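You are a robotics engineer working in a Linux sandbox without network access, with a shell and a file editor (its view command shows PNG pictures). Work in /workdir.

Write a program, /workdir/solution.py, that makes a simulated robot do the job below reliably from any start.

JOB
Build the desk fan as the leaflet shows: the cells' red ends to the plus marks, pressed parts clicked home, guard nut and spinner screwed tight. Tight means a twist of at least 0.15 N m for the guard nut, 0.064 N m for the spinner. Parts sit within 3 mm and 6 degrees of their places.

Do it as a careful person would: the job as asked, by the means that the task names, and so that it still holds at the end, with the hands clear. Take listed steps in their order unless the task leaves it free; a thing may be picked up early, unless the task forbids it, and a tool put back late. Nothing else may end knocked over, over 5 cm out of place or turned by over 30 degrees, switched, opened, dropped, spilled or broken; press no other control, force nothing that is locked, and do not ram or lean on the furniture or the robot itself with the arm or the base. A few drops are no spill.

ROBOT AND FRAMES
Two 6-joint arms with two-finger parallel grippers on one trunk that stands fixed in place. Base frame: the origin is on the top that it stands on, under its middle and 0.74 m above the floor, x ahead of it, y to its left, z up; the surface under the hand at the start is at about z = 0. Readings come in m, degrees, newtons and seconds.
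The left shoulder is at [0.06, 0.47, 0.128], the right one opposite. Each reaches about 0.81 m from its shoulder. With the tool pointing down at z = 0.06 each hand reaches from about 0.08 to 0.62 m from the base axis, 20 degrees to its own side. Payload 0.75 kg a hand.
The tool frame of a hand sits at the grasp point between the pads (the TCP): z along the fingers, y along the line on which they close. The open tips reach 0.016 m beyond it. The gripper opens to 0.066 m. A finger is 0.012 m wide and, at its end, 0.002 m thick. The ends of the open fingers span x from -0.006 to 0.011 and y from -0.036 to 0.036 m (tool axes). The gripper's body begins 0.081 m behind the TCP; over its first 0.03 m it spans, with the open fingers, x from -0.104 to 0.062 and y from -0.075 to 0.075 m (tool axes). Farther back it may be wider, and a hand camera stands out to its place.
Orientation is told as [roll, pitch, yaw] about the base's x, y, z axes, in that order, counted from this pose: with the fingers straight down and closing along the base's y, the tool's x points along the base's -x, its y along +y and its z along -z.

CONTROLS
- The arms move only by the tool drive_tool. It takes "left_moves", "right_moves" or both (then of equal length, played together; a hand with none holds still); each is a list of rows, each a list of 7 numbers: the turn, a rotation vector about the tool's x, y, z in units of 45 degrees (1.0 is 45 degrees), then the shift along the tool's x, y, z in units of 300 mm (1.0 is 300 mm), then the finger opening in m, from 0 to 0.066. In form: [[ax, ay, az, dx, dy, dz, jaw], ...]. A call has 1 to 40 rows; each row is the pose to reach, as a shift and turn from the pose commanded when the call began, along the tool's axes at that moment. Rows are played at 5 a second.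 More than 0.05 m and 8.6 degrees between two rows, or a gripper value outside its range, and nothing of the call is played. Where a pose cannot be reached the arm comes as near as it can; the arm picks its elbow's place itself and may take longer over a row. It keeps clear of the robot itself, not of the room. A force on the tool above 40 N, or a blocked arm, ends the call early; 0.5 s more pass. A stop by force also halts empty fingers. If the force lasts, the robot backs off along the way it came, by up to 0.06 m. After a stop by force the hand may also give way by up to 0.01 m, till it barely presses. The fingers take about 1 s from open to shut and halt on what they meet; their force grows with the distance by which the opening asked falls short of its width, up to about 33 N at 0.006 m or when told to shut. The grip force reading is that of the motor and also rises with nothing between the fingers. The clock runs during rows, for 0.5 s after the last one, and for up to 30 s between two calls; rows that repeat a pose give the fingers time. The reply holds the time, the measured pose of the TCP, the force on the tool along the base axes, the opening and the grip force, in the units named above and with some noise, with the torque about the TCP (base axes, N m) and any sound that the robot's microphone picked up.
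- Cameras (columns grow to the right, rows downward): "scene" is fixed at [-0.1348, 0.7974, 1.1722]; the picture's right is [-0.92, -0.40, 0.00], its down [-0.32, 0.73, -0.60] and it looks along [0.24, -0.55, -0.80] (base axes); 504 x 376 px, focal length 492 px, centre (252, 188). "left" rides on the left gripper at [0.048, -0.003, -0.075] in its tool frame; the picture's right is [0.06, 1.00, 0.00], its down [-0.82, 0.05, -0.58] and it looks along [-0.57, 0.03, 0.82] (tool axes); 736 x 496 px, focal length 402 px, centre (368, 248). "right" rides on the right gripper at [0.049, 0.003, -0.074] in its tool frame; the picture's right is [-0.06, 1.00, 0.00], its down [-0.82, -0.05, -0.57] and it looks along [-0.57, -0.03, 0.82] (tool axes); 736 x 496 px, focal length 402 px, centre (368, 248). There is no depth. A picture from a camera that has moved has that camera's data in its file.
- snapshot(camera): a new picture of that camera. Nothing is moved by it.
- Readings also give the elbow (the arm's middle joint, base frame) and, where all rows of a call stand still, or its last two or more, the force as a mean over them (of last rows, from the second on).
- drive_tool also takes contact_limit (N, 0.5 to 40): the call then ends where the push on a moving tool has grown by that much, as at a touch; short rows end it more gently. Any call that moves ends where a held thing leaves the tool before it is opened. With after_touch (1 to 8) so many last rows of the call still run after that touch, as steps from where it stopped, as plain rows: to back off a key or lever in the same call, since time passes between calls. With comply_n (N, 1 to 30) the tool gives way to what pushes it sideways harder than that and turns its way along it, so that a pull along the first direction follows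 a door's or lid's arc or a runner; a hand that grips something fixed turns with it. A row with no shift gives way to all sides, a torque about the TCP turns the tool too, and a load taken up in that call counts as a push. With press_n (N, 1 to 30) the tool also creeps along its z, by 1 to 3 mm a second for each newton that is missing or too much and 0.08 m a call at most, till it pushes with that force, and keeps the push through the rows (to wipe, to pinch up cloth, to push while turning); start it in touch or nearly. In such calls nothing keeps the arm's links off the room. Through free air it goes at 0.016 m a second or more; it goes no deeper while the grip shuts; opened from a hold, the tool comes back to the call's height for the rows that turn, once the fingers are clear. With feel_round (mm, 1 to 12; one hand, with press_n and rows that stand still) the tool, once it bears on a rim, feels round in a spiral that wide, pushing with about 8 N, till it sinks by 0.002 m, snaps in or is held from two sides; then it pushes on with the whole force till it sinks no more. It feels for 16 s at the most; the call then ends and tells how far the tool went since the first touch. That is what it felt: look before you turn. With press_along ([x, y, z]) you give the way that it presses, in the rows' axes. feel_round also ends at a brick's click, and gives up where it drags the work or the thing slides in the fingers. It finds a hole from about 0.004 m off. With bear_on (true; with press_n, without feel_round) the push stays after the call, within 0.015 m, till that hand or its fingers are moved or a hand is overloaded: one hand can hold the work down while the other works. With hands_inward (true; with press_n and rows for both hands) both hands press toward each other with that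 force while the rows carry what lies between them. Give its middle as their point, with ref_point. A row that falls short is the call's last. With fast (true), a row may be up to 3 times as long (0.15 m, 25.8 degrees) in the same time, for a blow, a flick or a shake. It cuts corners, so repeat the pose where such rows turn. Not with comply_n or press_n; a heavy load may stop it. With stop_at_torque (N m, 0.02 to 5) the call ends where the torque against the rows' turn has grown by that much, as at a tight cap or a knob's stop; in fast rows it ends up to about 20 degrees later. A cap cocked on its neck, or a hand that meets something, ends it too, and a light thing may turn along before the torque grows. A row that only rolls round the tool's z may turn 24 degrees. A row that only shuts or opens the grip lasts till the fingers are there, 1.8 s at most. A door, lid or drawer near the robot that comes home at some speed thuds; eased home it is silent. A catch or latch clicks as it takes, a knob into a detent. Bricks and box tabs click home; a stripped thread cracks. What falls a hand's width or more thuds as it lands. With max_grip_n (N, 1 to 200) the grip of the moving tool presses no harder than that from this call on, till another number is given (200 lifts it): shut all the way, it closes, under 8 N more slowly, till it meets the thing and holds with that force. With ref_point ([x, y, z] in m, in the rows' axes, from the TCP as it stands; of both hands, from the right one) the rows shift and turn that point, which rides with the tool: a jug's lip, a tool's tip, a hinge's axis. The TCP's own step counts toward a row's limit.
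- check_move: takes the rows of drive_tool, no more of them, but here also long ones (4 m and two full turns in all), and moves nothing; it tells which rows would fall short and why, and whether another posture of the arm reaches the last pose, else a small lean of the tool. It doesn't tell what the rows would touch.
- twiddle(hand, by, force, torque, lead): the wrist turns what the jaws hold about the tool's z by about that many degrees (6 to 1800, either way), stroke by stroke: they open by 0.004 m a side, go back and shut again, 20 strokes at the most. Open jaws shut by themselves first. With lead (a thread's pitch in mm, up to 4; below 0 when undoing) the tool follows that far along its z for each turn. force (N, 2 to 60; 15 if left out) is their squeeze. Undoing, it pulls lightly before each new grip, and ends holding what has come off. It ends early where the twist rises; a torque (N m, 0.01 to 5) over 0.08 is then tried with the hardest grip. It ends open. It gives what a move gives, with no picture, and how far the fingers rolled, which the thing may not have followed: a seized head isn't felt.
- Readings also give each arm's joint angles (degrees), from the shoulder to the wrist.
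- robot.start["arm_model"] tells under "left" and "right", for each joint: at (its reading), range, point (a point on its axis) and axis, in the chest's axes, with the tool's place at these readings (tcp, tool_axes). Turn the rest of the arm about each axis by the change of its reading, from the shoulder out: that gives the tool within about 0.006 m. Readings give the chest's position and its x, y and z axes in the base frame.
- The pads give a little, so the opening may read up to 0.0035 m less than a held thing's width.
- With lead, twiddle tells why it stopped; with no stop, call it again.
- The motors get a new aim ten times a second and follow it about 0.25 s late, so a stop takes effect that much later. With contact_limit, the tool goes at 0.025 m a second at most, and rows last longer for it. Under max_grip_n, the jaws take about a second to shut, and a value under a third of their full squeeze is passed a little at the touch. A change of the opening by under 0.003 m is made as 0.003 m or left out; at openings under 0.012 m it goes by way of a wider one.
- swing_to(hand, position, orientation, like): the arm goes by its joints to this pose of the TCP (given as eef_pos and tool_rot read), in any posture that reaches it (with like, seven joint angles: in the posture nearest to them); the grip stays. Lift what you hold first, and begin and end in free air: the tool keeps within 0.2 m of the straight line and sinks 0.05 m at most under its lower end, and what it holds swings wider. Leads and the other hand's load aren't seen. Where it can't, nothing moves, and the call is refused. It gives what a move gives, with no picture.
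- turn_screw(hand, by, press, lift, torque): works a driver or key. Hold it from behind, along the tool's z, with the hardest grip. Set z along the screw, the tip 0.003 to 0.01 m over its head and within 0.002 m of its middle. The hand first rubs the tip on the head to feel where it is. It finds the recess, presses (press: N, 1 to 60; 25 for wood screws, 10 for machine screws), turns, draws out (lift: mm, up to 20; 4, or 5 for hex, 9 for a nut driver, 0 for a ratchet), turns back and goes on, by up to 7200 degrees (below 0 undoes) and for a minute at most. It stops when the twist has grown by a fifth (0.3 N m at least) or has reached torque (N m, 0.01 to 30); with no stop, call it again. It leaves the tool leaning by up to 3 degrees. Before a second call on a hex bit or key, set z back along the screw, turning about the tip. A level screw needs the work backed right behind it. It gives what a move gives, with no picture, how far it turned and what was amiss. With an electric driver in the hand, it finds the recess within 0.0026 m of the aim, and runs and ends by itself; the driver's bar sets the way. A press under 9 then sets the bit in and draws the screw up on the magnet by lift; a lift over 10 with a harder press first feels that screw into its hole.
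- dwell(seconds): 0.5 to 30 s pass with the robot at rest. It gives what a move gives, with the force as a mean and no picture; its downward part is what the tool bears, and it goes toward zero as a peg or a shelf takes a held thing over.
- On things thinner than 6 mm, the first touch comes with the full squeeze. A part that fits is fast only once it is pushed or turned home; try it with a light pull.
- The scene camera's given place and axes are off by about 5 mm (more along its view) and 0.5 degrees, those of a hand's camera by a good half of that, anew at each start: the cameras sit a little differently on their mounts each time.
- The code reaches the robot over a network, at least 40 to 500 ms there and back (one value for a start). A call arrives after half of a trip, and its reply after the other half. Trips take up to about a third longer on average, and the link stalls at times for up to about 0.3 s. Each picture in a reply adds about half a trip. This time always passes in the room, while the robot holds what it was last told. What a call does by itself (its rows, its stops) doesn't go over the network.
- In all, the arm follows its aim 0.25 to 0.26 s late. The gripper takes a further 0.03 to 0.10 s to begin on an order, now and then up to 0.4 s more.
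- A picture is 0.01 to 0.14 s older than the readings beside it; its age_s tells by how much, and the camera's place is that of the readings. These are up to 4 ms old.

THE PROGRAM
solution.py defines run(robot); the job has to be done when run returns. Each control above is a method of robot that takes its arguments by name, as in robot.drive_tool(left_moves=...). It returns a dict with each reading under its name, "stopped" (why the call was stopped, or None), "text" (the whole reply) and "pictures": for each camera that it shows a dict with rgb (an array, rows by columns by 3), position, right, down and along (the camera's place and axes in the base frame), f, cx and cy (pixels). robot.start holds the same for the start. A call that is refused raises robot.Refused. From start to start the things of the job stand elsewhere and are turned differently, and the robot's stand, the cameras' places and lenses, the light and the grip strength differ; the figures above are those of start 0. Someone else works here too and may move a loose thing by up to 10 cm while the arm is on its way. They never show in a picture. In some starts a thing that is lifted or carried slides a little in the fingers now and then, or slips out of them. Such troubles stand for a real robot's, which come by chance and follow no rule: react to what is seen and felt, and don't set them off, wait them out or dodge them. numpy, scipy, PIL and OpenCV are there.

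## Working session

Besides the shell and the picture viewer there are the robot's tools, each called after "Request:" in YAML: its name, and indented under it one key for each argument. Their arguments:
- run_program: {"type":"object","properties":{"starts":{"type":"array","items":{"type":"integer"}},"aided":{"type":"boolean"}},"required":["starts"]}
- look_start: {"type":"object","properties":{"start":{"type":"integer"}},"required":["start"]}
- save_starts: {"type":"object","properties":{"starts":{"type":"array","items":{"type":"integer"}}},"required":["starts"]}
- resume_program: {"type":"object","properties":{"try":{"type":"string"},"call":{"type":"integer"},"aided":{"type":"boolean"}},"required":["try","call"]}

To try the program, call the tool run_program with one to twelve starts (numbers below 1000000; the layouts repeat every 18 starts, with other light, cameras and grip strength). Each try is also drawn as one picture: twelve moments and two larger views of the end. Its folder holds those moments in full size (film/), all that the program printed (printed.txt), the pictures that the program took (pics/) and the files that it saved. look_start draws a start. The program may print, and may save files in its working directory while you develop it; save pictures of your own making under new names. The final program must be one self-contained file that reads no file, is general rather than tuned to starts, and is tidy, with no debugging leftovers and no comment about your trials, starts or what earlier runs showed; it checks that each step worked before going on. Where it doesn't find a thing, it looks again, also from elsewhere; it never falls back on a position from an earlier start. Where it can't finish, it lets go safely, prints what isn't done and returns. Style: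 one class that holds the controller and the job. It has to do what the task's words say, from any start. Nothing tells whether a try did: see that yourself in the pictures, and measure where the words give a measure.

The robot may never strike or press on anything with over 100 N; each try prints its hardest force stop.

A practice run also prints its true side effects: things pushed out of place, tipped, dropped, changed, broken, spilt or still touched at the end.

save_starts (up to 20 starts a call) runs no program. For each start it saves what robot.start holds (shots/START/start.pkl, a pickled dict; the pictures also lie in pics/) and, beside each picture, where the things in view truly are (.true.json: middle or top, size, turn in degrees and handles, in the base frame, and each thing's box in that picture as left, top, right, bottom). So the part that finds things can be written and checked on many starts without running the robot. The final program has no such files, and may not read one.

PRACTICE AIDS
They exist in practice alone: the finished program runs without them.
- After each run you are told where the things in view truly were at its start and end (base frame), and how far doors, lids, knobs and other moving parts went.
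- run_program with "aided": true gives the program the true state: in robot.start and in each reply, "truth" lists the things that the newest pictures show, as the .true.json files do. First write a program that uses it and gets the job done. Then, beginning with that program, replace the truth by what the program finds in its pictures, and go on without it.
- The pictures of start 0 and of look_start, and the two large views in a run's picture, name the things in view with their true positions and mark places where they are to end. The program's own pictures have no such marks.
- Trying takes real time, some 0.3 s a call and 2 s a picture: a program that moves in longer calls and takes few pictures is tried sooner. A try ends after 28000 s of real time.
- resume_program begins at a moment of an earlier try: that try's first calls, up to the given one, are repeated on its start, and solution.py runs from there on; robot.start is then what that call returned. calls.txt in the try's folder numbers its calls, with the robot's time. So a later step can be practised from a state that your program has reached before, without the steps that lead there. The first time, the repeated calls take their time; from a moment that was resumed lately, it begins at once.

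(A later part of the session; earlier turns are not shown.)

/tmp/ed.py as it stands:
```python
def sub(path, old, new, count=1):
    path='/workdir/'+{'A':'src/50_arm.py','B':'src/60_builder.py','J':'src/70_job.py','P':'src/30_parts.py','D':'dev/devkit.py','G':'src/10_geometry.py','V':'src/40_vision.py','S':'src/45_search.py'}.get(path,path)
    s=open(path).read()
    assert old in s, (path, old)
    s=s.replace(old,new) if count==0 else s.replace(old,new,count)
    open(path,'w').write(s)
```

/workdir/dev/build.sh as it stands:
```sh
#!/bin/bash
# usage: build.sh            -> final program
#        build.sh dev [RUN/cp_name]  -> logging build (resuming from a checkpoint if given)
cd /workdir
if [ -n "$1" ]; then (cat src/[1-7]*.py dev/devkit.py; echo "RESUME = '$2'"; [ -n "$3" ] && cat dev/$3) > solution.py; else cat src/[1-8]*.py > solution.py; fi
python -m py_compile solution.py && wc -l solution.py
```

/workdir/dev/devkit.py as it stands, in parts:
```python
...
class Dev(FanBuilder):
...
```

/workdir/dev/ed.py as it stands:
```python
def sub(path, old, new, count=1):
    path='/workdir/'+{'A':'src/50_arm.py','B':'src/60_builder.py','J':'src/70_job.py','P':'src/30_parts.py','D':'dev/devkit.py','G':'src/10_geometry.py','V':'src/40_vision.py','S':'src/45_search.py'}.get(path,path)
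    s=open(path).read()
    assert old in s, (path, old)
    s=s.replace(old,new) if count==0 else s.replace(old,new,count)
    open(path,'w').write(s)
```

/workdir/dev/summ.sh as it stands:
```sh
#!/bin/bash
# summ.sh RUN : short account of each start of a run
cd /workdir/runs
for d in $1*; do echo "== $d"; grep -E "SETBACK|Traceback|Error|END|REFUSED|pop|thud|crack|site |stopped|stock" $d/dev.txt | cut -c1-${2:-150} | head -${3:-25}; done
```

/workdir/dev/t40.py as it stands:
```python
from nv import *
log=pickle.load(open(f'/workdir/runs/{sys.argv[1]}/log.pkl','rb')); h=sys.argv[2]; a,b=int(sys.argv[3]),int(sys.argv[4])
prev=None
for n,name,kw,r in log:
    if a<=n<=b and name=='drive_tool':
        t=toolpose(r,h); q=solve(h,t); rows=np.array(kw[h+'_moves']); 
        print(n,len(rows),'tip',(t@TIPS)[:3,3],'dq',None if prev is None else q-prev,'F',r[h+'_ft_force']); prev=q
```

Request:
resume_program:
  try: "024_start219"
  call: 789
  aided: true

```text
start 219: the program crashed; ended at 1634 s after 1 calls; force stops 0; side effects: none; picture: runs/026_start219/film.png
truly, at the start (base frame, m): weighted foot middle [0.242, 0.069, 0.017], turned 125.0 degrees; back guard middle [0.412, 0.263, 0.022], turned -89.0 degrees; three-blade propeller middle [0.436, 0.449, 0.01], turned 33.0 degrees; front guard middle [0.402, -0.126, 0.021], turned -90.0 degrees; long cell middle [0.065, 0.123, 0.009], turned 89.0 degrees; long cell middle [0.175, 0.224, 0.009], turned -67.0 degrees; battery lid middle [0.078, 0.275, 0.009], turned -35.0 degrees; yoke middle [0.229, -0.326, 0.029], turned -77.0 degrees; motor pod middle [0.44, 0.107, 0.044], turned -73.0 degrees; guard nut middle [0.069, -0.15, 0.006], turned -21.0 degrees; spinner middle [0.169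, -0.052, 0.008], turned 101.0 degrees; rim clip middle [0.399, -0.268, 0.007], turned -111.0 degrees; centre cap middle [0.259, -0.171, 0.005], turned 85.0 degrees; yoke rest middle [0.275, -0.065, 0.006], turned -90.0 degrees; long cell rest middle [0.284, 0.211, 0.004], turned -85.0 degrees; desk fan leaflet middle [0.589, 0.07, 0.133], turned -90.0 degrees
truly, at the end (base frame, m): weighted foot middle [0.235, 0.035, 0.017], turned 178.0 degrees; back guard middle [0.234, 0.002, 0.114], turned 178.0 degrees; three-blade propeller middle [0.233, -0.002, 0.119], turned 178.0 degrees; front guard middle [0.234, 0.002, 0.145], turned 178.0 degrees; battery lid middle [0.236, 0.065, 0.024], turned -2.0 degrees; speed knob middle [0.185, -0.017, 0.029], turned -100.0 degrees; yoke middle [0.234, 0.002, 0.05], turned 178.0 degrees; motor pod middle [0.234, 0.002, 0.092], turned -2.0 degrees; guard nut middle [0.234, 0.002, 0.101], turned -38.0 degrees; spinner middle [0.234, 0.002, 0.137], turned 158.0 degrees; rim clip middle [0.157, 0.005, 0.137], turned 58.0 degrees; centre cap middle [0.259, -0.171, 0.005], turned 85.0 degrees; yoke rest middle [0.275, -0.065, 0.006], turned -90.0 degrees; scent pad middle [0.31, 0.58, 0.005], turned -90.0 degrees; scent cap middle [0.365, 0.615, 0.007], turned -90.0 degrees; speed wheel middle [0.31, 0.65, 0.006], turned -90.0 degrees
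Traceback (most recent call last):
  File "solution.py", line 2180, in run
    try: s.build()
         ~~~~~~~^^
  File "solution.py", line 2047, in build
    while self.steps and self.persist(*self.steps[0]):
                         ~~~~~~~~~~~~^^^^^^^^^^^^^^^^
  File "solution.py", line 2101, in persist
    s.tag = ''.join(map(str, a)).replace(' ', '') or method; s.checkpoint(s.tag); ok = super().persist(label, method, *a); s.truths(); return ok
                                                                                       ~~~~~~~~~~~~~~~^^^^^^^^^^^^^^^^^^^
  File "solution.py", line 2040, in persist
    getattr(self, method)(*arguments)
    ~~~~~~~~~~~~~~~~~~~~~^^^^^^^^^^^^
  File "solution.py", line 2013, in install
    arm = self.take(part, [goal])
  File "solution.py", line 1663, in take
    plan = self.choose(part, goals)
  File "solution.py", line 2122, in choose
    s.say('choose', part.name, part.pose[:3, 3], *(['NONE'] if p is None else [p.arm.name, 'lean %.0f gap %.0f score %.1f' % (180 - tilt_of(p.grasp), p.gap, p.score), 'q', solve(p.arm.name, part.pose @ p.grasp).round()]), *['met', s.met] * bool(getattr(s, 'met', 0))); s.met = 0; return p
                                                                                                                                                                                                                                       ^^^^^
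AttributeError: 'Dev' object has no attribute 'met'
```

```bash
cd /workdir/dev; python - <<'E'
from ed import sub
sub('D',"*['met', s.met] * bool(getattr(s, 'met', 0)))","*['met', s.met] * bool(s.met))")
sub('D',"class Dev(FanBuilder):\n","class Dev(FanBuilder):\n    met = 0\n")
E
cd ..; dev/build.sh dev 024_start219/cp_clip1
```

```text
2184 solution.py
```

Request:
resume_program:
  try: "024_start219"
  call: 789
  aided: true

```text
start 219: the program ran to its end; ended at 1894 s after 131 calls; force stops 3, the hardest at 40 N; side effects: none; picture: runs/027_start219/film.png
truly, at the start (base frame, m): weighted foot middle [0.242, 0.069, 0.017], turned 125.0 degrees; back guard middle [0.412, 0.263, 0.022], turned -89.0 degrees; three-blade propeller middle [0.436, 0.449, 0.01], turned 33.0 degrees; front guard middle [0.402, -0.126, 0.021], turned -90.0 degrees; long cell middle [0.065, 0.123, 0.009], turned 89.0 degrees; long cell middle [0.175, 0.224, 0.009], turned -67.0 degrees; battery lid middle [0.078, 0.275, 0.009], turned -35.0 degrees; yoke middle [0.229, -0.326, 0.029], turned -77.0 degrees; motor pod middle [0.44, 0.107, 0.044], turned -73.0 degrees; guard nut middle [0.069, -0.15, 0.006], turned -21.0 degrees; spinner middle [0.169, -0.052, 0.008], turned 101.0 degrees; rim clip middle [0.399, -0.268, 0.007], turned -111.0 degrees; centre cap middle [0.259, -0.171, 0.005], turned 85.0 degrees; yoke rest middle [0.275, -0.065, 0.006], turned -90.0 degrees; long cell rest middle [0.284, 0.211, 0.004], turned -85.0 degrees; desk fan leaflet middle [0.589, 0.07, 0.133], turned -90.0 degrees
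truly, at the end (base frame, m): weighted foot middle [0.235, 0.035, 0.017], turned 178.0 degrees; back guard middle [0.234, 0.002, 0.114], turned 178.0 degrees; three-blade propeller middle [0.233, -0.002, 0.119], turned 178.0 degrees; front guard middle [0.234, 0.002, 0.145], turned 178.0 degrees; battery lid middle [0.237, 0.065, 0.024], turned -3.0 degrees; speed knob middle [0.185, -0.017, 0.029], turned -100.0 degrees; yoke middle [0.234, 0.002, 0.05], turned 178.0 degrees; motor pod middle [0.234, 0.002, 0.092], turned -2.0 degrees; guard nut middle [0.234, 0.002, 0.101], turned -38.0 degrees; rim clip middle [0.157, 0.005, 0.135], turned 58.0 degrees; rim clip middle [0.311, -0.001, 0.135], turned 25.0 degrees; centre cap middle [0.234, 0.002, 0.165], turned 100.0 degrees; scent pad middle [0.31, 0.58, 0.005], turned -90.0 degrees; scent cap middle [0.365, 0.615, 0.007], turned -90.0 degrees; speed wheel middle [0.31, 0.65, 0.006], turned -90.0 degrees; long cell rest middle [0.284, 0.211, 0.004], turned -85.0 degrees
The fan is built.
```

```bash
cd /workdir; cut -c1-200 runs/027_start219/dev.txt
```

```text
[790 t1634 r1 p116] ===== clip1
[790 t1634 r1 p116] choose clip [ 403.7 -271.7    0. ] right lean 0 gap 35 score 13.9 q [ 30.  19. 106.   0.  55.  -8.]
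[792 t1639 r7 p117]   sight clip 0.81 1.00 119  [-0.   0.7  5.1]
[794 t1642 r10 p118]   sight clip 0.81 1.00 129  [-0.5  0.1 11. ]
[802 t1654 r19 p119]   held 0.87 68 [-0.7  0.1  1.4 -0.2  0.2 -0. ] gap 13.7
[804 t1662 r28 p120]   held 0.76 68 [-0.1 -0.   0.   0.  -0.1  0. ] gap 13.7
[804 t1662 r29 p120]   fan  foot 0.99/350 lid 0.99/204 back  0.82/186 prope 0.32/47 spinn 0.78/41 front 0.85/350 clip 0.80/93 [ 0.5  1.8 -2.5 -0. ]
[807 t1666 r34 p121]   held 0.79 68 [ 0.   0.   0.   0.  -0.1  0. ] gap 13.7
[807 t1666 r34 p121]   fan  foot 0.99/350 lid 1.00/198 back  0.83/121 prope 0.25/51 spinn 0.77/44 front 0.87/350 clip 0.77/93 [-0.5 -1.2  1.5  0. ]
[821 t1688 r65 p121]   push r 2 [ 0.5 -0.6  3.1] F [ 4.  4. 11.] 7.2(0.6) 5.0(0.5) 3.6(1.3) t(1.2)
[822 t1690 r69 p121]   push r 3 [ 0.5 -0.6  3. ] F [ 9. 14. 20.] 
[826 t1696 r76 p122]   fan  foot 0.98/301 lid 0.80/246 yoke 0.24/76 back  0.71/195 prope 0.18/65 spinn 0.78/37 front 0.81/350 clip 0.79/99 clip 0.80/127 [-0.   0.3  0.4 -0.1] miss clip [ 0.1  0.3  0.1
[826 t1696 r76 p122] pinch 2
[829 t1709 r84 p123]   fan  foot 0.90/220 yoke 0.61/79 pod 0.84/135 back  0.76/289 spinn 0.89/62 front 0.74/327 clip 0.00/17 clip 0.70/76 [-1.4  0.1 -0.8 -0.1]
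[831 t1714 r86 p123]   trim [ 1.5  0.3 -1.8] [0.6 0.9 0.5] q [ -36.   46.   77.  -87.   96. -147.] sag [-0.  -1.6 -0.4 -0.3 -0.1 -0.1]
[832 t1716 r86 p123]   trim [0.6 0.9 0.5] [-0.3  0.5  0.6] q [ -36.   46.   77.  -87.   96. -147.] sag [-0.  -1.6 -0.4 -0.3 -0.2 -0.2]
[833 t1717 r87 p123]   trim [-0.3  0.5  0.6] [0.  0.1 0.3] q [ -36.   46.   77.  -87.   96. -147.] sag [-0.  -1.6 -0.5 -0.3 -0.2 -0.2]
[834 t1717 r88 p124]   fan  foot 0.93/135 yoke 0.75/36 pod 0.65/57 back  0.69/259 spinn 0.79/63 front 0.75/323 clip 0.34/38 clip 0.78/77 [ 0.7 -0.1 -0.1  0. ]
[836 t1721 r90 p124]   trim [ 0.8 -1.  -0.3] [ 0.6 -0.1 -1.6] q [ -38.   46.   78.  -88.   93. -146.] sag [-0.  -1.7 -0.5 -0.2  0.1 -0.4]
[837 t1723 r90 p124]   trim [ 0.6 -0.1 -1.6] [-0.7  0.  -0.1] q [ -38.   46.   78.  -88.   94. -147.] sag [ 0.  -1.6 -0.5 -0.2  0.  -0.3]
[838 t1724 r91 p124]   trim [-0.7  0.  -0.1] [-0.2  0.1 -0. ] q [ -38.   46.   78.  -88.   94. -146.] sag [ 0.  -1.6 -0.5 -0.2  0.  -0.3]
   #839 drive_tool {'heard': 'snap'}
[839 t1730 r102 p124]   jaw 22.2 moved [ 0.1 -0.7  0.7] F [ 2. -2. -3.] 33.2
[841 t1733 r107 p124]   jaw 46.0 moved [ 0.5  0.2 -0.1] F [ 8. -6. -3.] 0.0
[842 t1736 r108 p124] pinched 1
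[842 t1736 r108 p124] press front guard 1
[844 t1744 r113 p125]   fan  back  0.61/263 front 0.78/350 clip 0.73/114 [-0.6 -0.4 -0.8  0.3]
[853 t1759 r122 p125]   push l 4.0 [-0.5 -1.   0. ] F [-1.  2.  7.] 
[854 t1761 r126 p125]   push l 8.5 [-0.6 -0.6 -0.1] F [  7. -18.  22.] 
[855 t1763 r129 p125]   push l 13.0 [-0.8 -0.4  0.1] F [-3.  6. 12.] 
[856 t1765 r133 p125]   push l 17.5 [-0.9 -0.3  0. ] F [  8. -20.  31.] 
   #857 drive_tool {'stopped': 'stopped in row 5 (left hand): the force on the tool passed its limit at 40 N (the readings are from after the stop); the commanded pose is now the measured one'}
[858 t1768 r139 p125]   push l 22.0 [-0.9 -0.3  0.2] F [-1.  1.  7.] 
   #859 drive_tool {'stopped': 'stopped in row 5 (left hand): the force on the tool passed its limit at 40 N (the readings are from after the stop); the commanded pose is now the measured one'}
[860 t1771 r144 p125]   push l 26.5 [-0.7 -0.5  0. ] F [  5. -13.  16.] 
   #861 drive_tool {'stopped': 'stopped in row 4 (left hand): the force on the tool passed its limit at 40 N (the readings are from after the stop); the commanded pose is now the measured one'}
[862 t1774 r149 p125]   push l 31.0 [-0.9 -0.2  0.1] F [-0.  1.  8.] 
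[864 t1777 r155 p125] pressed 1
[864 t1777 r155 p125] pinch 1
[868 t1794 r163 p126]   fan  foot 1.00/263 lid 0.97/302 knob 0.92/86 yoke 0.66/90 pod 0.89/108 back  0.78/266 nut 0.83/54 spinn 0.90/63 front 0.74/310 clip 0.85/79 clip 0.08/36 [ 4.5 -3.9  3.4  0.1]
[870 t1798 r165 p126]   trim [ 1.4 -0.1 -1.6] [ 1.6 -0.2 -1.3] q [  90.   15.  140. -150.   67. -102.] sag [-0.2 -1.1 -0.6 -0.2  0.2 -0.3]
[871 t1800 r165 p126]   trim [ 1.6 -0.2 -1.3] [ 0.3 -0.1  1.4] q [  91.   15.  140. -150.   68. -102.] sag [-0.3 -1.1 -0.6 -0.3  0.  -0.2]
[872 t1801 r166 p126]   trim [ 0.3 -0.1  1.4] [-0.1 -0.2  1.3] q [  91.   15.  140. -150.   68. -102.] sag [-0.3 -1.1 -0.5 -0.4 -0.2 -0.2]
[873 t1803 r166 p126]   trim [-0.1 -0.2  1.3] [ 0.3  0.8 -1.3] q [  91.   15.  140. -150.   67. -102.] sag [-0.2 -1.1 -0.5 -0.1  0.2 -0.2]
[874 t1804 r167 p126]   trim [ 0.3  0.8 -1.3] [ 0.8 -0.2 -0.4] q [  91.   15.  140. -150.   67. -102.] sag [-0.1 -1.1 -0.5 -0.2  0.3 -0.2]
[875 t1806 r167 p126]   trim [ 0.8 -0.2 -0.4] [-0.8  0.2  2.7] q [  91.   15.  140. -150.   68. -102.] sag [-0.2 -1.  -0.5  0.  -0.1 -0.3]
[876 t1806 r169 p127]   fan  foot 1.00/223 lid 0.99/274 pod 0.51/39 back  0.77/243 nut 1.00/26 spinn 0.87/67 front 0.69/291 clip 0.85/80 clip 0.39/44 [-0.6  0.3  0.3 -0.2]
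[878 t1810 r171 p127]   trim [ 1.3 -1.5  0. ] [-0.1 -0.1 -0.7] q [  88.   17.  136. -153.   65. -102.] sag [-0.  -0.8 -0.7  0.1  0.3 -0.3]
[879 t1812 r171 p127]   trim [-0.1 -0.1 -0.7] [-0.1  0.   2.5] q [  88.   17.  136. -153.   66. -102.] sag [-0.1 -0.8 -0.7  0.1 -0.1 -0.3]
[880 t1813 r172 p127]   trim [-0.1  0.   2.5] [ 0.2 -0.   0.4] q [  88.   17.  136. -153.   65. -102.] sag [-0.  -0.8 -0.7  0.1 -0.1 -0.4]
   #881 drive_tool {'heard': 'snap'}
[881 t1819 r183 p127]   jaw 22.2 moved [-0.3  0.7  2.6] F [-1. -3. -1.] 32.8
[883 t1822 r187 p127]   jaw 46.0 moved [ 0.  -0.  -0.4] F [ 0.  3. -1.] 0.1
[884 t1825 r188 p127] pinched 0
[884 t1825 r188 p127]   truth foot [0.235, 0.035] 178.0 [('clip', 77, 33, 137, -120), ('clip', -77, 33, 135, -153)]
[884 t1825 r188 p127] ===== cap0
[884 t1825 r188 p127] choose cap [ 265.4 -174.8    0. ] right lean 0 gap 58 score 13.9 q [ 55.  13. 115.   0.  52.  -8.]
[887 t1836 r194 p128]   sight cap 0.75 0.97 280  [-1.2  0.6 -7. ]
[889 t1839 r196 p129]   sight cap 0.80 0.99 285  [-1.   0.3 11.5]
[897 t1852 r203 p130]   held 0.73 225 [-0.3 -0.   1.8 -0.4 -0.  -0. ] gap 36.7
[899 t1857 r209 p131]   held 0.76 225 [-0.  0.  0. -0. -0. -0.] gap 36.7
[899 t1857 r210 p131]   fan  foot 0.45/146 knob 0.39/62 back  0.73/203 front 0.83/350 clip 0.78/129 clip 0.78/125 [-2.5  3.4 -2.  -0.1]
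[902 t1861 r214 p132]   held 0.74 225 [ 0.  0.  0. -0.  0. -0.] gap 36.7
[902 t1861 r214 p132]   fan  foot 0.35/157 knob 0.65/75 back  0.72/218 front 0.80/350 clip 0.78/130 clip 0.77/125 [ 0.2 -0.1 -0.   0.2]
[912 t1877 r231 p132]   sink 10 [-0.4  0.7 -0.7]
   #916 drive_tool {'heard': 'snap'}
[916 t1884 r240 p132]   push r 4 [-0.5 -1.   1.1] F [-2. -5.  1.] 8.2(1.8) t(0.9) 3.5(0.4)
[919 t1889 r247 p132]   truth foot [0.235, 0.035] 178.0 [('clip', 77, 33, 135, -120), ('clip', -77, 33, 135, -153), ('cap', 1, 33, 179, -79)]
[920 t1894 r250 p132] END [] cpu 9.09
```

View /workdir/runs/027_start219/film.png

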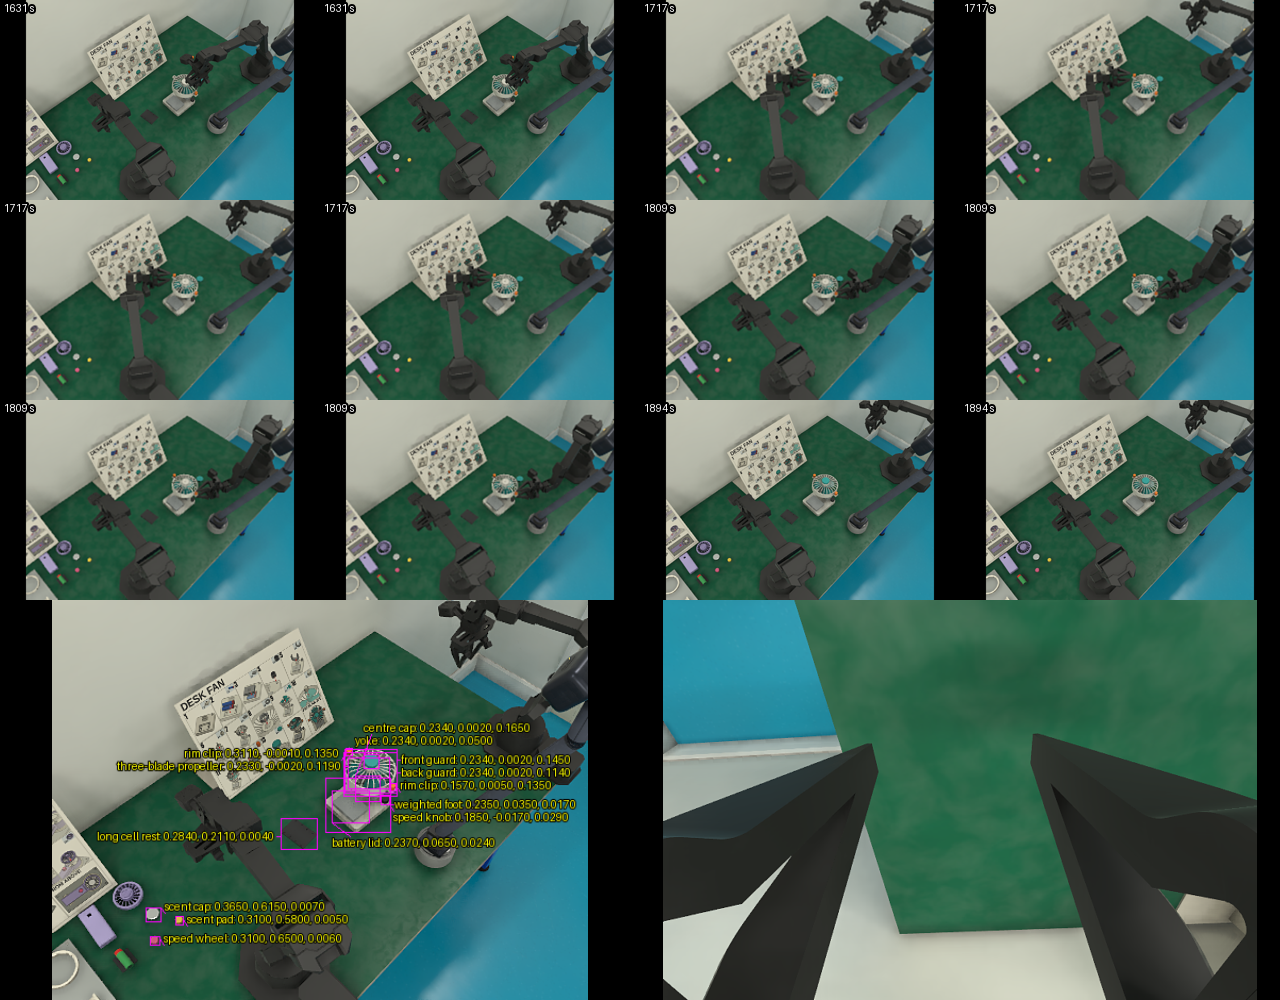

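```bash
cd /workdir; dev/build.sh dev
```

```text
2184 solution.py
```

Request:
run_program:
  starts: [225,226,227,228,229,248,231,232,233,239,241,242]
  aided: true

```text
start 225: the simulator could not run this start; take another

start 226: the program ran to its end; ended at 2276 s after 1001 calls; force stops 1, the hardest at 40 N; side effects: none; picture: runs/028_start226/film.png
truly, at the start (base frame, m): weighted foot middle [0.435, 0.082, 0.017], turned -80.0 degrees; back guard middle [0.465, 0.255, 0.022], turned -90.0 degrees; three-blade propeller middle [0.522, 0.424, 0.01], turned 101.0 degrees; front guard middle [0.456, -0.109, 0.021], turned 91.0 degrees; long cell middle [0.352, 0.294, 0.009], turned -32.0 degrees; long cell middle [0.282, 0.013, 0.009], turned -90.0 degrees; battery lid middle [0.257, 0.436, 0.009], turned 24.0 degrees; speed knob middle [0.383, 0.423, 0.007], turned -23.0 degrees; yoke middle [0.211, 0.187, 0.029], turned -35.0 degrees; motor pod middle [0.627, -0.21, 0.044], turned 14.0 degrees; guard nut middle [0.234, -0.046, 0.006], turned -103.0 degrees; spinner middle [0.47, -0.302, 0.008], turned -158.0 degrees; rim clip middle [0.379, -0.417, 0.007], turned 3.0 degrees; centre cap middle [0.265, -0.143, 0.005], turned 121.0 degrees; long cell rest middle [0.325, 0.205, 0.004], turned -90.0 degrees; yoke rest middle [0.325, -0.065, 0.006], turned -90.0 degrees
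truly, at the end (base frame, m): weighted foot middle [0.242, 0.034, 0.017], turned 179.0 degrees; back guard middle [0.242, 0.001, 0.114], turned 178.0 degrees; three-blade propeller middle [0.245, 0.003, 0.119], turned -61.0 degrees; front guard middle [0.241, 0.001, 0.145], turned -2.0 degrees; battery lid middle [0.243, 0.064, 0.024], turned -2.0 degrees; speed knob middle [0.193, -0.019, 0.029], turned -91.0 degrees; yoke middle [0.241, 0.001, 0.05], turned -1.0 degrees; motor pod middle [0.241, 0.001, 0.092], turned -2.0 degrees; guard nut middle [0.241, 0.001, 0.101], turned -79.0 degrees; spinner middle [0.241, 0.001, 0.137], turned -143.0 degrees; rim clip middle [0.319, -0.001, 0.135], turned -9.0 degrees; centre cap middle [0.241, 0.001, 0.165], turned 156.0 degrees; scent cap middle [0.415, 0.615, 0.007], turned -90.0 degrees; speed wheel middle [0.36, 0.65, 0.006], turned -90.0 degrees; long cell rest middle [0.325, 0.205, 0.004], turned -90.0 degrees; back grille middle [0.495, 0.63, 0.015], turned -90.0 degrees
Trouble with placing the foot: the left arm was held up on its way.
The fan is built.

start 227: the simulator could not run this start; take another

start 228: the simulator could not run this start; take another

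start 229: the program ran to its end; ended at 2273 s after 1040 calls; force stops 1, the hardest at 40 N; side effects: none; picture: runs/028_start229/film.png
truly, at the start (base frame, m): weighted foot middle [0.403, 0.028, 0.017], turned -98.0 degrees; back guard middle [0.451, 0.209, 0.022], turned -87.0 degrees; three-blade propeller middle [0.513, 0.402, 0.01], turned 150.0 degrees; front guard middle [0.452, -0.17, 0.021], turned -89.0 degrees; long cell middle [0.197, -0.003, 0.009], turned -37.0 degrees; long cell middle [0.282, 0.425, 0.009], turned 131.0 degrees; battery lid middle [0.198, 0.292, 0.009], turned 109.0 degrees; speed knob middle [0.254, 0.17, 0.007], turned 73.0 degrees; yoke middle [0.244, -0.125, 0.029], turned 135.0 degrees; motor pod middle [0.13, -0.173, 0.044], turned 39.0 degrees; guard nut middle [0.568, -0.248, 0.006], turned -97.0 degrees; spinner middle [0.251, -0.212, 0.008], turned -19.0 degrees; rim clip middle [0.296, -0.459, 0.007], turned 50.0 degrees; rim clip middle [0.414, -0.477, 0.007], turned -136.0 degrees; centre cap middle [0.429, -0.312, 0.005], turned -152.0 degrees; long cell rest middle [0.325, 0.155, 0.004], turned -90.0 degrees
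truly, at the end (base frame, m): weighted foot middle [0.238, 0.04, 0.017], turned 178.0 degrees; back guard middle [0.236, 0.007, 0.114], turned 179.0 degrees; three-blade propeller middle [0.236, 0.002, 0.119], turned 179.0 degrees; front guard middle [0.236, 0.007, 0.145], turned 179.0 degrees; battery lid middle [0.239, 0.07, 0.024], turned 178.0 degrees; speed knob middle [0.188, -0.013, 0.029], turned 33.0 degrees; yoke middle [0.237, 0.007, 0.05], turned -2.0 degrees; motor pod middle [0.237, 0.007, 0.092], turned -1.0 degrees; guard nut middle [0.237, 0.007, 0.101], turned -123.0 degrees; spinner middle [0.237, 0.007, 0.137], turned -13.0 degrees; rim clip middle [0.16, 0.009, 0.135], turned 38.0 degrees; rim clip middle [0.313, 0.005, 0.135], turned 44.0 degrees; centre cap middle [0.236, 0.007, 0.165], turned -92.0 degrees; scent pad middle [0.36, 0.53, 0.005], turned -90.0 degrees; speed wheel middle [0.36, 0.6, 0.006], turned -90.0 degrees; scent cap middle [0.415, 0.565, 0.007], turned -90.0 degrees
Trouble with placing the foot: the left arm was held up on its way.
Trouble with fitting the cell: the cell sits askew.
Trouble with fitting the cap: the cap is not where it was.
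Trouble with fitting the cap: the cap slipped out of the fingers.
The fan is built.

start 248: the simulator could not run this start; take another

start 231: the program ran to its end; ended at 2007 s after 953 calls; force stops 0; side effects: none; picture: runs/028_start231/film.png
truly, at the start (base frame, m): weighted foot middle [0.325, 0.013, 0.017], turned -174.0 degrees; back guard middle [0.356, 0.215, 0.022], turned -89.0 degrees; three-blade propeller middle [0.372, 0.402, 0.01], turned 57.0 degrees; front guard middle [0.365, -0.165, 0.021], turned -90.0 degrees; long cell middle [0.185, 0.025, 0.009], turned 145.0 degrees; long cell middle [0.082, 0.166, 0.009], turned 0.0 degrees; battery lid middle [0.223, 0.305, 0.009], turned 24.0 degrees; speed knob middle [0.08, 0.112, 0.007], turned 107.0 degrees; yoke middle [0.039, -0.1, 0.029], turned -7.0 degrees; motor pod middle [0.234, -0.199, 0.044], turned -9.0 degrees; guard nut middle [0.14, -0.244, 0.006], turned 82.0 degrees; spinner middle [0.214, -0.453, 0.008], turned 75.0 degrees; rim clip middle [0.159, -0.378, 0.007], turned -150.0 degrees; rim clip middle [0.11, -0.161, 0.007], turned -15.0 degrees; centre cap middle [0.499, -0.257, 0.005], turned -116.0 degrees; desk fan leaflet middle [0.539, 0.02, 0.133], turned -90.0 degrees
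truly, at the end (base frame, m): weighted foot middle [0.24, 0.034, 0.017], turned 176.0 degrees; back guard middle [0.239, 0.001, 0.114], turned 175.0 degrees; three-blade propeller middle [0.235, 0.003, 0.119], turned 57.0 degrees; front guard middle [0.238, 0.0, 0.145], turned 175.0 degrees; battery lid middle [0.242, 0.064, 0.024], turned -4.0 degrees; speed knob middle [0.189, -0.017, 0.029], turned 96.0 degrees; yoke middle [0.238, 0.001, 0.05], turned -4.0 degrees; motor pod middle [0.238, 0.001, 0.092], turned -4.0 degrees; guard nut middle [0.238, 0.001, 0.101], turned 72.0 degrees; spinner middle [0.238, 0.001, 0.137], turned 135.0 degrees; rim clip middle [0.315, -0.005, 0.135], turned -17.0 degrees; rim clip middle [0.162, 0.007, 0.135], turned -101.0 degrees; centre cap middle [0.238, 0.0, 0.165], turned -140.0 degrees; scent pad middle [0.26, 0.53, 0.005], turned -90.0 degrees; scent cap middle [0.315, 0.565, 0.007], turned -90.0 degrees; speed wheel middle [0.26, 0.6, 0.006], turned -90.0 degrees
Trouble with placing the foot: the foot is not where it was.
The fan is built.

start 232: the program ran to its end; ended at 198 s after 98 calls; force stops 7, the hardest at 40 N; side effects: df foot is still touched; picture: runs/028_start232/film.png
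truly, at the start (base frame, m): weighted foot middle [0.444, 0.002, 0.017], turned -93.0 degrees; back guard middle [0.465, 0.205, 0.022], turned -90.0 degrees; three-blade propeller middle [0.509, 0.446, 0.01], turned -45.0 degrees; front guard middle [0.438, -0.193, 0.021], turned -95.0 degrees; long cell middle [0.198, 0.238, 0.009], turned -69.0 degrees; long cell middle [0.19, 0.138, 0.009], turned 165.0 degrees; battery lid middle [0.18, -0.006, 0.009], turned 5.0 degrees; speed knob middle [0.323, 0.005, 0.007], turned -126.0 degrees; yoke middle [0.169, -0.218, 0.029], turned -68.0 degrees; motor pod middle [0.238, -0.119, 0.044], turned -22.0 degrees; guard nut middle [0.292, -0.344, 0.006], turned 60.0 degrees; spinner middle [0.208, -0.305, 0.008], turned 3.0 degrees; rim clip middle [0.494, -0.351, 0.007], turned -137.0 degrees; rim clip middle [0.238, -0.213, 0.007], turned 107.0 degrees; centre cap middle [0.604, -0.264, 0.005], turned 13.0 degrees; long cell rest middle [0.325, 0.155, 0.004], turned -90.0 degrees
truly, at the end (base frame, m): weighted foot middle [0.384, -0.049, 0.028], turned -103.0 degrees; back guard middle [0.465, 0.205, 0.022], turned -90.0 degrees; three-blade propeller middle [0.509, 0.446, 0.01], turned -45.0 degrees; front guard middle [0.438, -0.193, 0.021], turned -95.0 degrees; long cell middle [0.198, 0.238, 0.009], turned -69.0 degrees; long cell middle [0.19, 0.138, 0.009], turned 165.0 degrees; battery lid middle [0.384, -0.339, 0.009], turned 3.0 degrees; speed knob middle [0.323, 0.005, 0.007], turned -126.0 degrees; yoke middle [0.169, -0.218, 0.029], turned -68.0 degrees; motor pod middle [0.238, -0.119, 0.044], turned -22.0 degrees; guard nut middle [0.292, -0.344, 0.006], turned 60.0 degrees; spinner middle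 [0.208, -0.305, 0.008], turned 3.0 degrees; rim clip middle [0.494, -0.351, 0.007], turned -137.0 degrees; rim clip middle [0.238, -0.213, 0.007], turned 107.0 degrees; centre cap middle [0.604, -0.264, 0.005], turned 13.0 degrees; yoke rest middle [0.325, -0.115, 0.006], turned -90.0 degrees
Trouble with placing the foot: the lid is not where it was.
Trouble with placing the foot: the right arm was held up on its way.
Trouble with placing the foot: there is no place to set the foot down.
Trouble with placing the foot: the right arm was held up on its way.
Trouble with placing the foot: the right arm was held up on its way.
Trouble with placing the foot: the right arm was held up on its way.
Trouble with placing the foot: the right arm was held up on its way.
Trouble with placing the foot: the right arm was held up on its way.
Not done: placing the foot, fitting the cell, fitting the second cell, fitting the lid, fitting the knob, fitting the yoke, fitting the pod, fitting the back guard, fitting the nut, fitting the propeller, fitting the spinner, fitting the front guard, fitting the clip, fitting the second clip, fitting the cap.

start 233: the simulator could not run this start; take another

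start 239: the program ran to its end; ended at 2167 s after 1072 calls; force stops 0; side effects: none; picture: runs/028_start239/film.png
truly, at the start (base frame, m): weighted foot middle [0.15, 0.071, 0.017], turned 6.0 degrees; back guard middle [0.406, 0.25, 0.022], turned -89.0 degrees; three-blade propeller middle [0.326, 0.472, 0.01], turned 86.0 degrees; front guard middle [0.415, -0.115, 0.021], turned -90.0 degrees; long cell middle [0.213, 0.499, 0.009], turned -108.0 degrees; long cell middle [0.181, 0.234, 0.009], turned -121.0 degrees; battery lid middle [0.426, 0.077, 0.009], turned -105.0 degrees; yoke middle [0.317, 0.072, 0.029], turned 4.0 degrees; motor pod middle [0.335, -0.258, 0.044], turned -101.0 degrees; guard nut middle [0.599, -0.236, 0.006], turned -115.0 degrees; spinner middle [0.287, -0.392, 0.008], turned 151.0 degrees; rim clip middle [0.324, -0.344, 0.007], turned 96.0 degrees; rim clip middle [0.549, -0.228, 0.007], turned -178.0 degrees; centre cap middle [0.387, -0.427, 0.005], turned -112.0 degrees; yoke rest middle [0.275, -0.065, 0.006], turned -90.0 degrees; desk fan leaflet middle [0.589, 0.07, 0.133], turned -90.0 degrees
truly, at the end (base frame, m): weighted foot middle [0.236, 0.036, 0.017], turned -179.0 degrees; back guard middle [0.237, 0.003, 0.114], turned -179.0 degrees; three-blade propeller middle [0.24, 0.005, 0.119], turned -58.0 degrees; front guard middle [0.237, 0.003, 0.145], turned -179.0 degrees; battery lid middle [0.236, 0.066, 0.024], turned 1.0 degrees; speed knob middle [0.189, -0.019, 0.029], turned -170.0 degrees; yoke middle [0.237, 0.003, 0.05], turned 1.0 degrees; motor pod middle [0.237, 0.003, 0.092], turned -180.0 degrees; guard nut middle [0.237, 0.003, 0.101], turned -124.0 degrees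; spinner middle [0.237, 0.003, 0.137], turned -170.0 degrees; rim clip middle [0.16, 0.002, 0.135], turned 66.0 degrees; rim clip middle [0.314, 0.004, 0.135], turned -24.0 degrees; centre cap middle [0.237, 0.003, 0.165], turned -58.0 degrees; scent cap middle [0.365, 0.615, 0.007], turned -90.0 degrees; speed wheel middle [0.31, 0.65, 0.006], turned -90.0 degrees; long cell rest middle [0.275, 0.205, 0.004], turned -90.0 degrees
Trouble with fitting the second cell: the left arm was held up on its way.
Trouble with fitting the second cell: the left arm was held up on its way.
Trouble with fitting the pod: the pod slipped out of the fingers.
Trouble with fitting the pod: the pod does not go in.
Trouble with fitting the pod: the pod does not go in.
Trouble with fitting the propeller: the propeller slipped out of the fingers.
The fan is built.

start 241: the program ran to its end; ended at 1112 s after 431 calls; force stops 0; side effects: none; picture: runs/028_start241/film.png
truly, at the start (base frame, m): weighted foot middle [0.338, 0.08, 0.017], turned 80.0 degrees; back guard middle [0.415, 0.255, 0.022], turned -90.0 degrees; three-blade propeller middle [0.345, 0.481, 0.01], turned 77.0 degrees; front guard middle [0.398, -0.116, 0.021], turned -98.0 degrees; long cell middle [0.255, 0.205, 0.013], turned -90.0 degrees; long cell middle [0.147, 0.071, 0.009], turned -97.0 degrees; battery lid middle [0.242, 0.289, 0.009], turned -171.0 degrees; speed knob middle [0.216, 0.12, 0.007], turned -179.0 degrees; yoke middle [0.287, -0.285, 0.029], turned 104.0 degrees; motor pod middle [0.203, -0.303, 0.044], turned -82.0 degrees; guard nut middle [0.359, -0.307, 0.006], turned 106.0 degrees; spinner middle [0.556, -0.281, 0.008], turned 78.0 degrees; rim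 clip middle [0.239, -0.429, 0.007], turned 38.0 degrees; rim clip middle [0.336, -0.248, 0.007], turned 42.0 degrees; centre cap middle [0.211, 0.013, 0.005], turned -84.0 degrees; yoke rest middle [0.275, -0.065, 0.006], turned -90.0 degrees
truly, at the end (base frame, m): weighted foot middle [0.248, 0.041, 0.017], turned 179.0 degrees; back guard middle [0.415, 0.255, 0.022], turned -90.0 degrees; three-blade propeller middle [0.345, 0.481, 0.01], turned 77.0 degrees; front guard middle [0.398, -0.116, 0.021], turned -98.0 degrees; long cell middle [0.248, 0.058, 0.025], turned 178.0 degrees; long cell middle [0.248, 0.085, 0.02], turned 179.0 degrees; battery lid middle [0.242, 0.289, 0.009], turned -171.0 degrees; speed knob middle [0.19, 0.161, 0.007], turned -180.0 degrees; yoke middle [0.287, -0.285, 0.029], turned 104.0 degrees; motor pod middle [0.203, -0.303, 0.044], turned -82.0 degrees; guard nut middle [0.359, -0.307, 0.006], turned 106.0 degrees; spinner middle [0.556, -0.281, 0.008], turned 78.0 degrees; rim clip middle [0.239, -0.429, 0.007], turned 38.0 degrees; rim clip middle [0.336, -0.248, 0.007], turned 42.0 degrees; centre cap middle [0.131, -0.08, 0.005], turned -83.0 degrees; long cell rest middle [0.275, 0.205, 0.004], turned -90.0 degrees
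Trouble with placing the foot: the cap is not where it was.
Trouble with placing the foot: the cap is not where it was.
Trouble with fitting the second cell: the cell sits askew.
Trouble with fitting the second cell: the cell slipped out of the fingers.
Trouble with fitting the second cell: not found: cell.
Trouble with fitting the second cell: not found: cell.
Trouble with fitting the second cell: not found: cell.
Trouble with fitting the second cell: not found: cell.
Trouble with fitting the second cell: not found: cell.
Trouble with fitting the second cell: not found: cell.
Not done: fitting the second cell, fitting the lid, fitting the knob, fitting the yoke, fitting the pod, fitting the back guard, fitting the nut, fitting the propeller, fitting the spinner, fitting the front guard, fitting the clip, fitting the second clip, fitting the cap.

start 242: the simulator could not run this start; take another
```

```bash
cd /workdir; free -m | head -2; for d in runs/028*; do echo $d $(ls $d | wc -l) $(tail -1 $d/dev.txt 2>/dev/null | cut -c1-150); done; dev/summ.sh 028 230 14 | grep -v "site "
```

```text
               total        used        free      shared  buff/cache   available
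Mem:            3984         367        2777          13        1071        3617
runs/028_start225 17 [0 t0 r0 p0] ===== survey
runs/028_start226 160 [1001 t2275 r3664 p136] END [] cpu 195.86
runs/028_start227 17 [0 t0 r0 p0] ===== survey
runs/028_start228 17 [0 t0 r0 p0] ===== survey
runs/028_start229 166 [1040 t2273 r3738 p142] END [] cpu 192.3
runs/028_start231 155 [953 t2007 r3554 p131] END [] cpu 186.54
runs/028_start232 32 [98 t198 r1507 p22] END [('placing the foot', 'place_foot')] cpu 143.52
runs/028_start233 17 [0 t0 r0 p0] ===== survey
runs/028_start239 171 [1072 t2167 r3613 p147] END [] cpu 199.6
runs/028_start241 163 [431 t1112 r2132 p151] END [('fitting the second cell', 'install', 'cell', 1)] cpu 176.29
runs/028_start242 17 [0 t0 r0 p0] ===== survey
runs/028_start248 17 [0 t0 r0 p0] ===== survey
== 028_start225
== 028_start226
   #92 drive_tool {'stopped': 'stopped in row 7 (left hand): the force on the tool passed its limit at 40 N (the readings are from after the stop); the commanded pose is now the measured one'}
   SETBACK the left arm was held up on its way
   #571 drive_tool {'stopped': 'stopped in row 3 (left hand): the torque grew by the amount asked; the commanded pose is now the measured one'}
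   #793 drive_tool {'stopped': 'stopped in row 3 (right hand): the torque grew by the amount asked; the commanded pose is now the measured one'}
[1001 t2275 r3664 p136] END [] cpu 195.86
== 028_start227
== 028_start228
== 028_start229
   #70 drive_tool {'stopped': 'stopped in row 6 (left hand): the force on the tool passed its limit at 40 N (the readings are from after the stop); the commanded pose is now the measured one'}
   SETBACK the left arm was held up on its way
   SETBACK the cell sits askew
   #591 drive_tool {'stopped': 'stopped in row 3 (right hand): the torque grew by the amount asked; the commanded pose is now the measured one'}
   #805 drive_tool {'stopped': 'stopped in row 33 (right hand): the torque grew by the amount asked; the commanded pose is now the measured one'}
   SETBACK the cap is not where it was
[983 t2166 r3635 p134] stock ['cap'] [('cap', array([ 431., -318.,    0.]))]
   #998 drive_tool {'stopped': 'stopped in row 4 (right hand): the held thing left the tool; the commanded pose is now the measured one'}
   SETBACK the cap slipped out of the fingers
[1004 t2203 r3658 p137] stock ['cap'] [('cap', array([ 430., -318.,    0.]))]
[1040 t2273 r3738 p142] END [] cpu 192.3
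== 028_start231
   SETBACK the foot is not where it was
[63 t140 r1453 p19] stock ['foot'] [('foot', array([254.,  15.,   0.]))]
   #517 drive_tool {'stopped': 'stopped in row 34 (right hand): the torque grew by the amount asked; the commanded pose is now the measured one'}
   #741 drive_tool {'stopped': 'stopped in row 36 (right hand): the torque grew by the amount asked; the commanded pose is now the measured one'}
[953 t2007 r3554 p131] END [] cpu 186.54
== 028_start232
   SETBACK the lid is not where it was
[34 t78 r1415 p14] stock ['lid'] [('lid', array([131., -81.,   0.]))]
   #75 drive_tool {'stopped': 'stopped in row 6 (right hand): the force on the tool passed its limit at 40 N (the readings are from after the stop); the commanded pose is now the measured one'}
   SETBACK the right arm was held up on its way
   SETBACK there is no place to set the foot down
   #79 drive_tool {'stopped': 'stopped in row 3 (right hand): the force on the tool passed its limit at 40 N (the readings are from after the stop); the commanded pose is now the measured one'}
   SETBACK the right arm was held up on its way
   #83 drive_tool {'stopped': 'stopped in row 3 (right hand): the force on the tool passed its limit at 40 N (the readings are from after the stop); the commanded pose is now the measured one'}
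   SETBACK the right arm was held up on its way
   #86 drive_tool {'stopped': 'stopped in row 3 (right hand): the force on the tool passed its limit at 40 N (the readings are from after the stop); the commanded pose is now the measured one'}
   SETBACK the right arm was held up on its way
   #89 drive_tool {'stopped': 'stopped in row 4 (right hand): the force on the tool passed its limit at 40 N (the readings are from after the stop); the commanded pose is now the measured one'}
   SETBACK the right arm was held up on its way
== 028_start233
== 028_start239
   SETBACK the left arm was held up on its way
   SETBACK the left arm was held up on its way
   #310 drive_tool {'stopped': 'stopped in row 4 (right hand): the held thing left the tool; the commanded pose is now the measured one'}
   SETBACK the pod slipped out of the fingers
[316 t575 r1802 p60] stock ['pod'] [('pod', array([ 339., -260.,    0.]))]
   SETBACK the pod does not go in
   SETBACK the pod does not go in
   #631 drive_tool {'stopped': 'stopped in row 33 (right hand): the torque grew by the amount asked; the commanded pose is now the measured one'}
   #660 drive_tool {'stopped': 'stopped in row 10 (left hand): the held thing left the tool; the commanded pose is now the measured one'}
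   SETBACK the propeller slipped out of the fingers
[666 t1305 r2573 p99] stock ['propeller'] [('propeller', array([402., 297.,   0.]))]
   #862 drive_tool {'stopped': 'stopped in row 34 (right hand): the torque grew by the amount asked; the commanded pose is now the measured one'}
[1072 t2167 r3613 p147] END [] cpu 199.6
== 028_start241
   SETBACK the cap is not where it was
[37 t87 r1435 p15] stock ['cap'] [('cap', array([221.,  13.,   0.]))]
   SETBACK the cap is not where it was
[67 t142 r1476 p23] stock ['cap'] [('cap', array([221.,  13.,   0.]))]
   SETBACK the cell sits askew
   #223 drive_tool {'stopped': 'stopped in row 4 (left hand): the held thing left the tool; the commanded pose is now the measured one'}
   SETBACK the cell slipped out of the fingers
[229 t488 r1740 p56] stock ['cell'] []
[231 t494 r1744 p57] stock ['cell'] []
[233 t499 r1747 p58] stock ['cell'] []
[235 t509 r1755 p59] stock ['cell'] []
[247 t541 r1776 p65] stock ['cell'] []
[260 t578 r1797 p71] stock ['cell'] []
== 028_start242
== 028_start248
```

```bash
cd /workdir; dmesg 2>/dev/null | tail -5; sed -n '/choose foot/,+14p' runs/028_start232/dev.txt | cut -c1-170 | head -22; grep -E "walls|site" runs/028_start232/dev.txt; echo; sed -n '/choose foot/,+9p' runs/028_start226/dev.txt | cut -c1-170|head -12; echo; sed -n '/choose foot/,+9p' runs/028_start229/dev.txt | cut -c1-170 | head -12
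```

```text
[56 t123 r1447 p19] choose foot [440.2   0.7   0. ] right lean 20 gap 44 score 8.5 q [ 44.  52.  45.  14.  69. -46.]
[58 t128 r1450 p20]   sight foot 0.96 0.94 500  [-0.7 -0.   0. ]
[60 t131 r1453 p21]   sight foot 0.84 0.76 500  [ 0.3  0.2 -0. ]
[70 t149 r1461 p21]   sink 10 [0.6 0.3 0. ]
[74 t154 r1466 p22]   held 0.92 434 [ 0.3  0.   1.1 -0.1 -0.3 -0. ] gap 24.2
   #75 drive_tool {'stopped': 'stopped in row 6 (right hand): the force on the tool passed its limit at 40 N (the readings are from after the stop); the commanded pose is
   SETBACK the right arm was held up on its way
[77 t161 r1470 p22] RECOVER after the right arm was held up on its way True
   SETBACK there is no place to set the foot down
[78 t163 r1472 p22] RECOVER after there is no place to set the foot down False
   #79 drive_tool {'stopped': 'stopped in row 3 (right hand): the force on the tool passed its limit at 40 N (the readings are from after the stop); the commanded pose is
   SETBACK the right arm was held up on its way
[81 t168 r1476 p22] RECOVER after the right arm was held up on its way False
   #83 drive_tool {'stopped': 'stopped in row 3 (right hand): the force on the tool passed its limit at 40 N (the readings are from after the stop); the commanded pose is
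   SETBACK the right arm was held up on its way
[28 t63 r1402 p12] walls [437, 725] fixtures [[21, 0, 99, 45], [321, 151, 54, 75], [321, -114, 45, 39], [357, 528, 15, 15], [492, 553, 12, 39]]
[28 t63 r1403 p12] site [220.  -5.] 180.0 ['lid']

[76 t159 r1475 p22] choose foot [431.4  84.    0. ] left lean 0 gap 44 score 13.6 q [-43.  47.  52.   0.  81.  36.]
[78 t164 r1478 p23]   sight foot 0.99 0.98 500  [ 0.7  0.6 -0. ]
[80 t168 r1480 p24]   sight foot 0.97 0.95 500  [-0.1 -0.3 -0.1]
[91 t186 r1492 p25]   held 0.93 416 [ 0.3  0.2  0.4  0.1 -0.1  0. ] gap 24.2
   #92 drive_tool {'stopped': 'stopped in row 7 (left hand): the force on the tool passed its limit at 40 N (the readings are from after the stop); the commanded pose is 
   SETBACK the left arm was held up on its way
[94 t193 r1498 p25] RECOVER after the left arm was held up on its way False
[97 t200 r1506 p26]   held 0.89 416 [ 0.1  0.   0.  -0.  -0.  -0. ] gap 24.2
[109 t221 r1527 p27]   sight foot 0.95 0.92 500  [0.3 0.3 0. ]
[111 t227 r1531 p28]   sight foot 0.99 0.99 500  [-0.1 -0.4 -0. ]

[52 t118 r1438 p17] choose foot [406.   23.8   0. ] left lean 10 gap 44 score 11.0 q [-47.  50.  47.  -8.  77.  52.]
[54 t124 r1442 p18]   sight foot 0.98 0.97 500  [ 1.3  0.1 -0.1]
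[56 t128 r1445 p19]   sight foot 0.93 0.89 500  [-0.1  0.   0.1]
[69 t150 r1458 p20]   held 0.90 500 [ 0.3 -0.   0.9 -0.  -0.4  0. ] gap 24.1
   #70 drive_tool {'stopped': 'stopped in row 6 (left hand): the force on the tool passed its limit at 40 N (the readings are from after the stop); the commanded pose is 
   SETBACK the left arm was held up on its way
[72 t157 r1463 p20] RECOVER after the left arm was held up on its way False
[75 t163 r1469 p21]   held 0.94 500 [ 0.1 -0.   0.  -0.   0.  -0. ] gap 24.1
[85 t180 r1482 p22]   sight foot 0.98 0.97 500  [ 0.3  0.  -0. ]
[87 t186 r1486 p23]   sight foot 0.95 0.93 500  [-0.6  0.3 -0. ]
```

```bash
cd /workdir/dev; python t40.py 028_start232 right 70 80 | cut -c1-200; python t40.py 028_start226 left 89 96 | cut -c1-200; python t40.py 028_start229 left 67 74 | cut -c1-200
```

```text
70 3 tip [477.8    3.1   29.26] dq None F [12.0, 11.7, 0.7]
71 2 tip [477.4    3.08  29.36] dq [ 0.04  0.01 -0.06 -0.07  0.14 -0.02] F [-0.8, 0.0, 0.3]
72 2 tip [477.4    3.08  29.36] dq [0. 0. 0. 0. 0. 0.] F [-1.0, -0.6, -0.1]
73 4 tip [475.15   0.02  53.28] dq [ 0.03 -0.24 -4.47 -0.91  5.93  1.6 ] F [10.2, 8.6, -4.4]
75 26 tip [455.07   2.72  65.81] dq [ 2.37 -0.22 -2.86 -3.14  5.62 10.49] F [-19.2, -20.9, -9.8]
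77 5 tip [453.46  -0.5   49.17] dq [-0.03  1.24  0.55 -0.19 -0.02 -0.24] F [0.2, -0.2, -2.0]
78 4 tip [452.48  -1.05  78.37] dq [-0.01  0.47 -6.51 -0.09  6.22  1.1 ] F [-9.7, -9.1, -10.8]
79 4 tip [446.58  -7.44  68.26] dq [ 0.05  0.06  1.53 -0.2   0.96  0.25] F [-12.2, -11.8, -5.7]
89 2 tip [466.32  85.78  22.82] dq None F [-0.3, -0.8, -0.2]
90 4 tip [465.27  86.51  48.47] dq [-0.02  0.03 -4.98  0.02  6.09 -0.04] F [12.1, -12.3, -2.3]
92 22 tip [431.34  66.14  60.85] dq [-4.11 -0.84 -0.77  0.22  3.69 12.31] F [-17.3, 18.9, -10.0]
94 5 tip [429.66  68.05  49.21] dq [ 0.01  1.14  0.15 -0.01  0.13 -0.01] F [1.8, -2.3, -1.2]
95 4 tip [429.67  68.28  80.62] dq [-0.02 -0.14 -5.73  0.08  5.94 -0.02] F [-9.3, 8.8, -10.0]
96 17 tip [237.88   2.22  42.07] dq [-21.79 -15.35  35.04  -0.18 -24.09  62.17] F [-1.7, 4.1, -9.9]
67 2 tip [437.46  27.48  24.46] dq None F [-7.7, 7.4, -0.1]
68 4 tip [435.73  31.05  45.79] dq [-0.07  0.27 -4.7   0.59  6.04 -0.95] F [-9.0, 10.2, -12.1]
70 19 tip [414.76  26.82  64.75] dq [-1.83  0.12 -3.87 -0.09  6.59  6.79] F [-17.1, 21.5, -10.5]
72 5 tip [414.54  29.68  51.4 ] dq [ 0.09  1.13  0.42  0.22 -0.15 -0.02] F [1.6, -1.5, -1.3]
73 4 tip [414.34  29.81  80.5 ] dq [-0.03  0.73 -6.98  0.02  6.25 -0.84] F [14.2, -16.1, -1.7]
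74 14 tip [242.82  10.92  48.96] dq [-16.01 -16.81  37.35  -2.06 -16.17  59.54] F [4.5, -8.5, -7.3]
```

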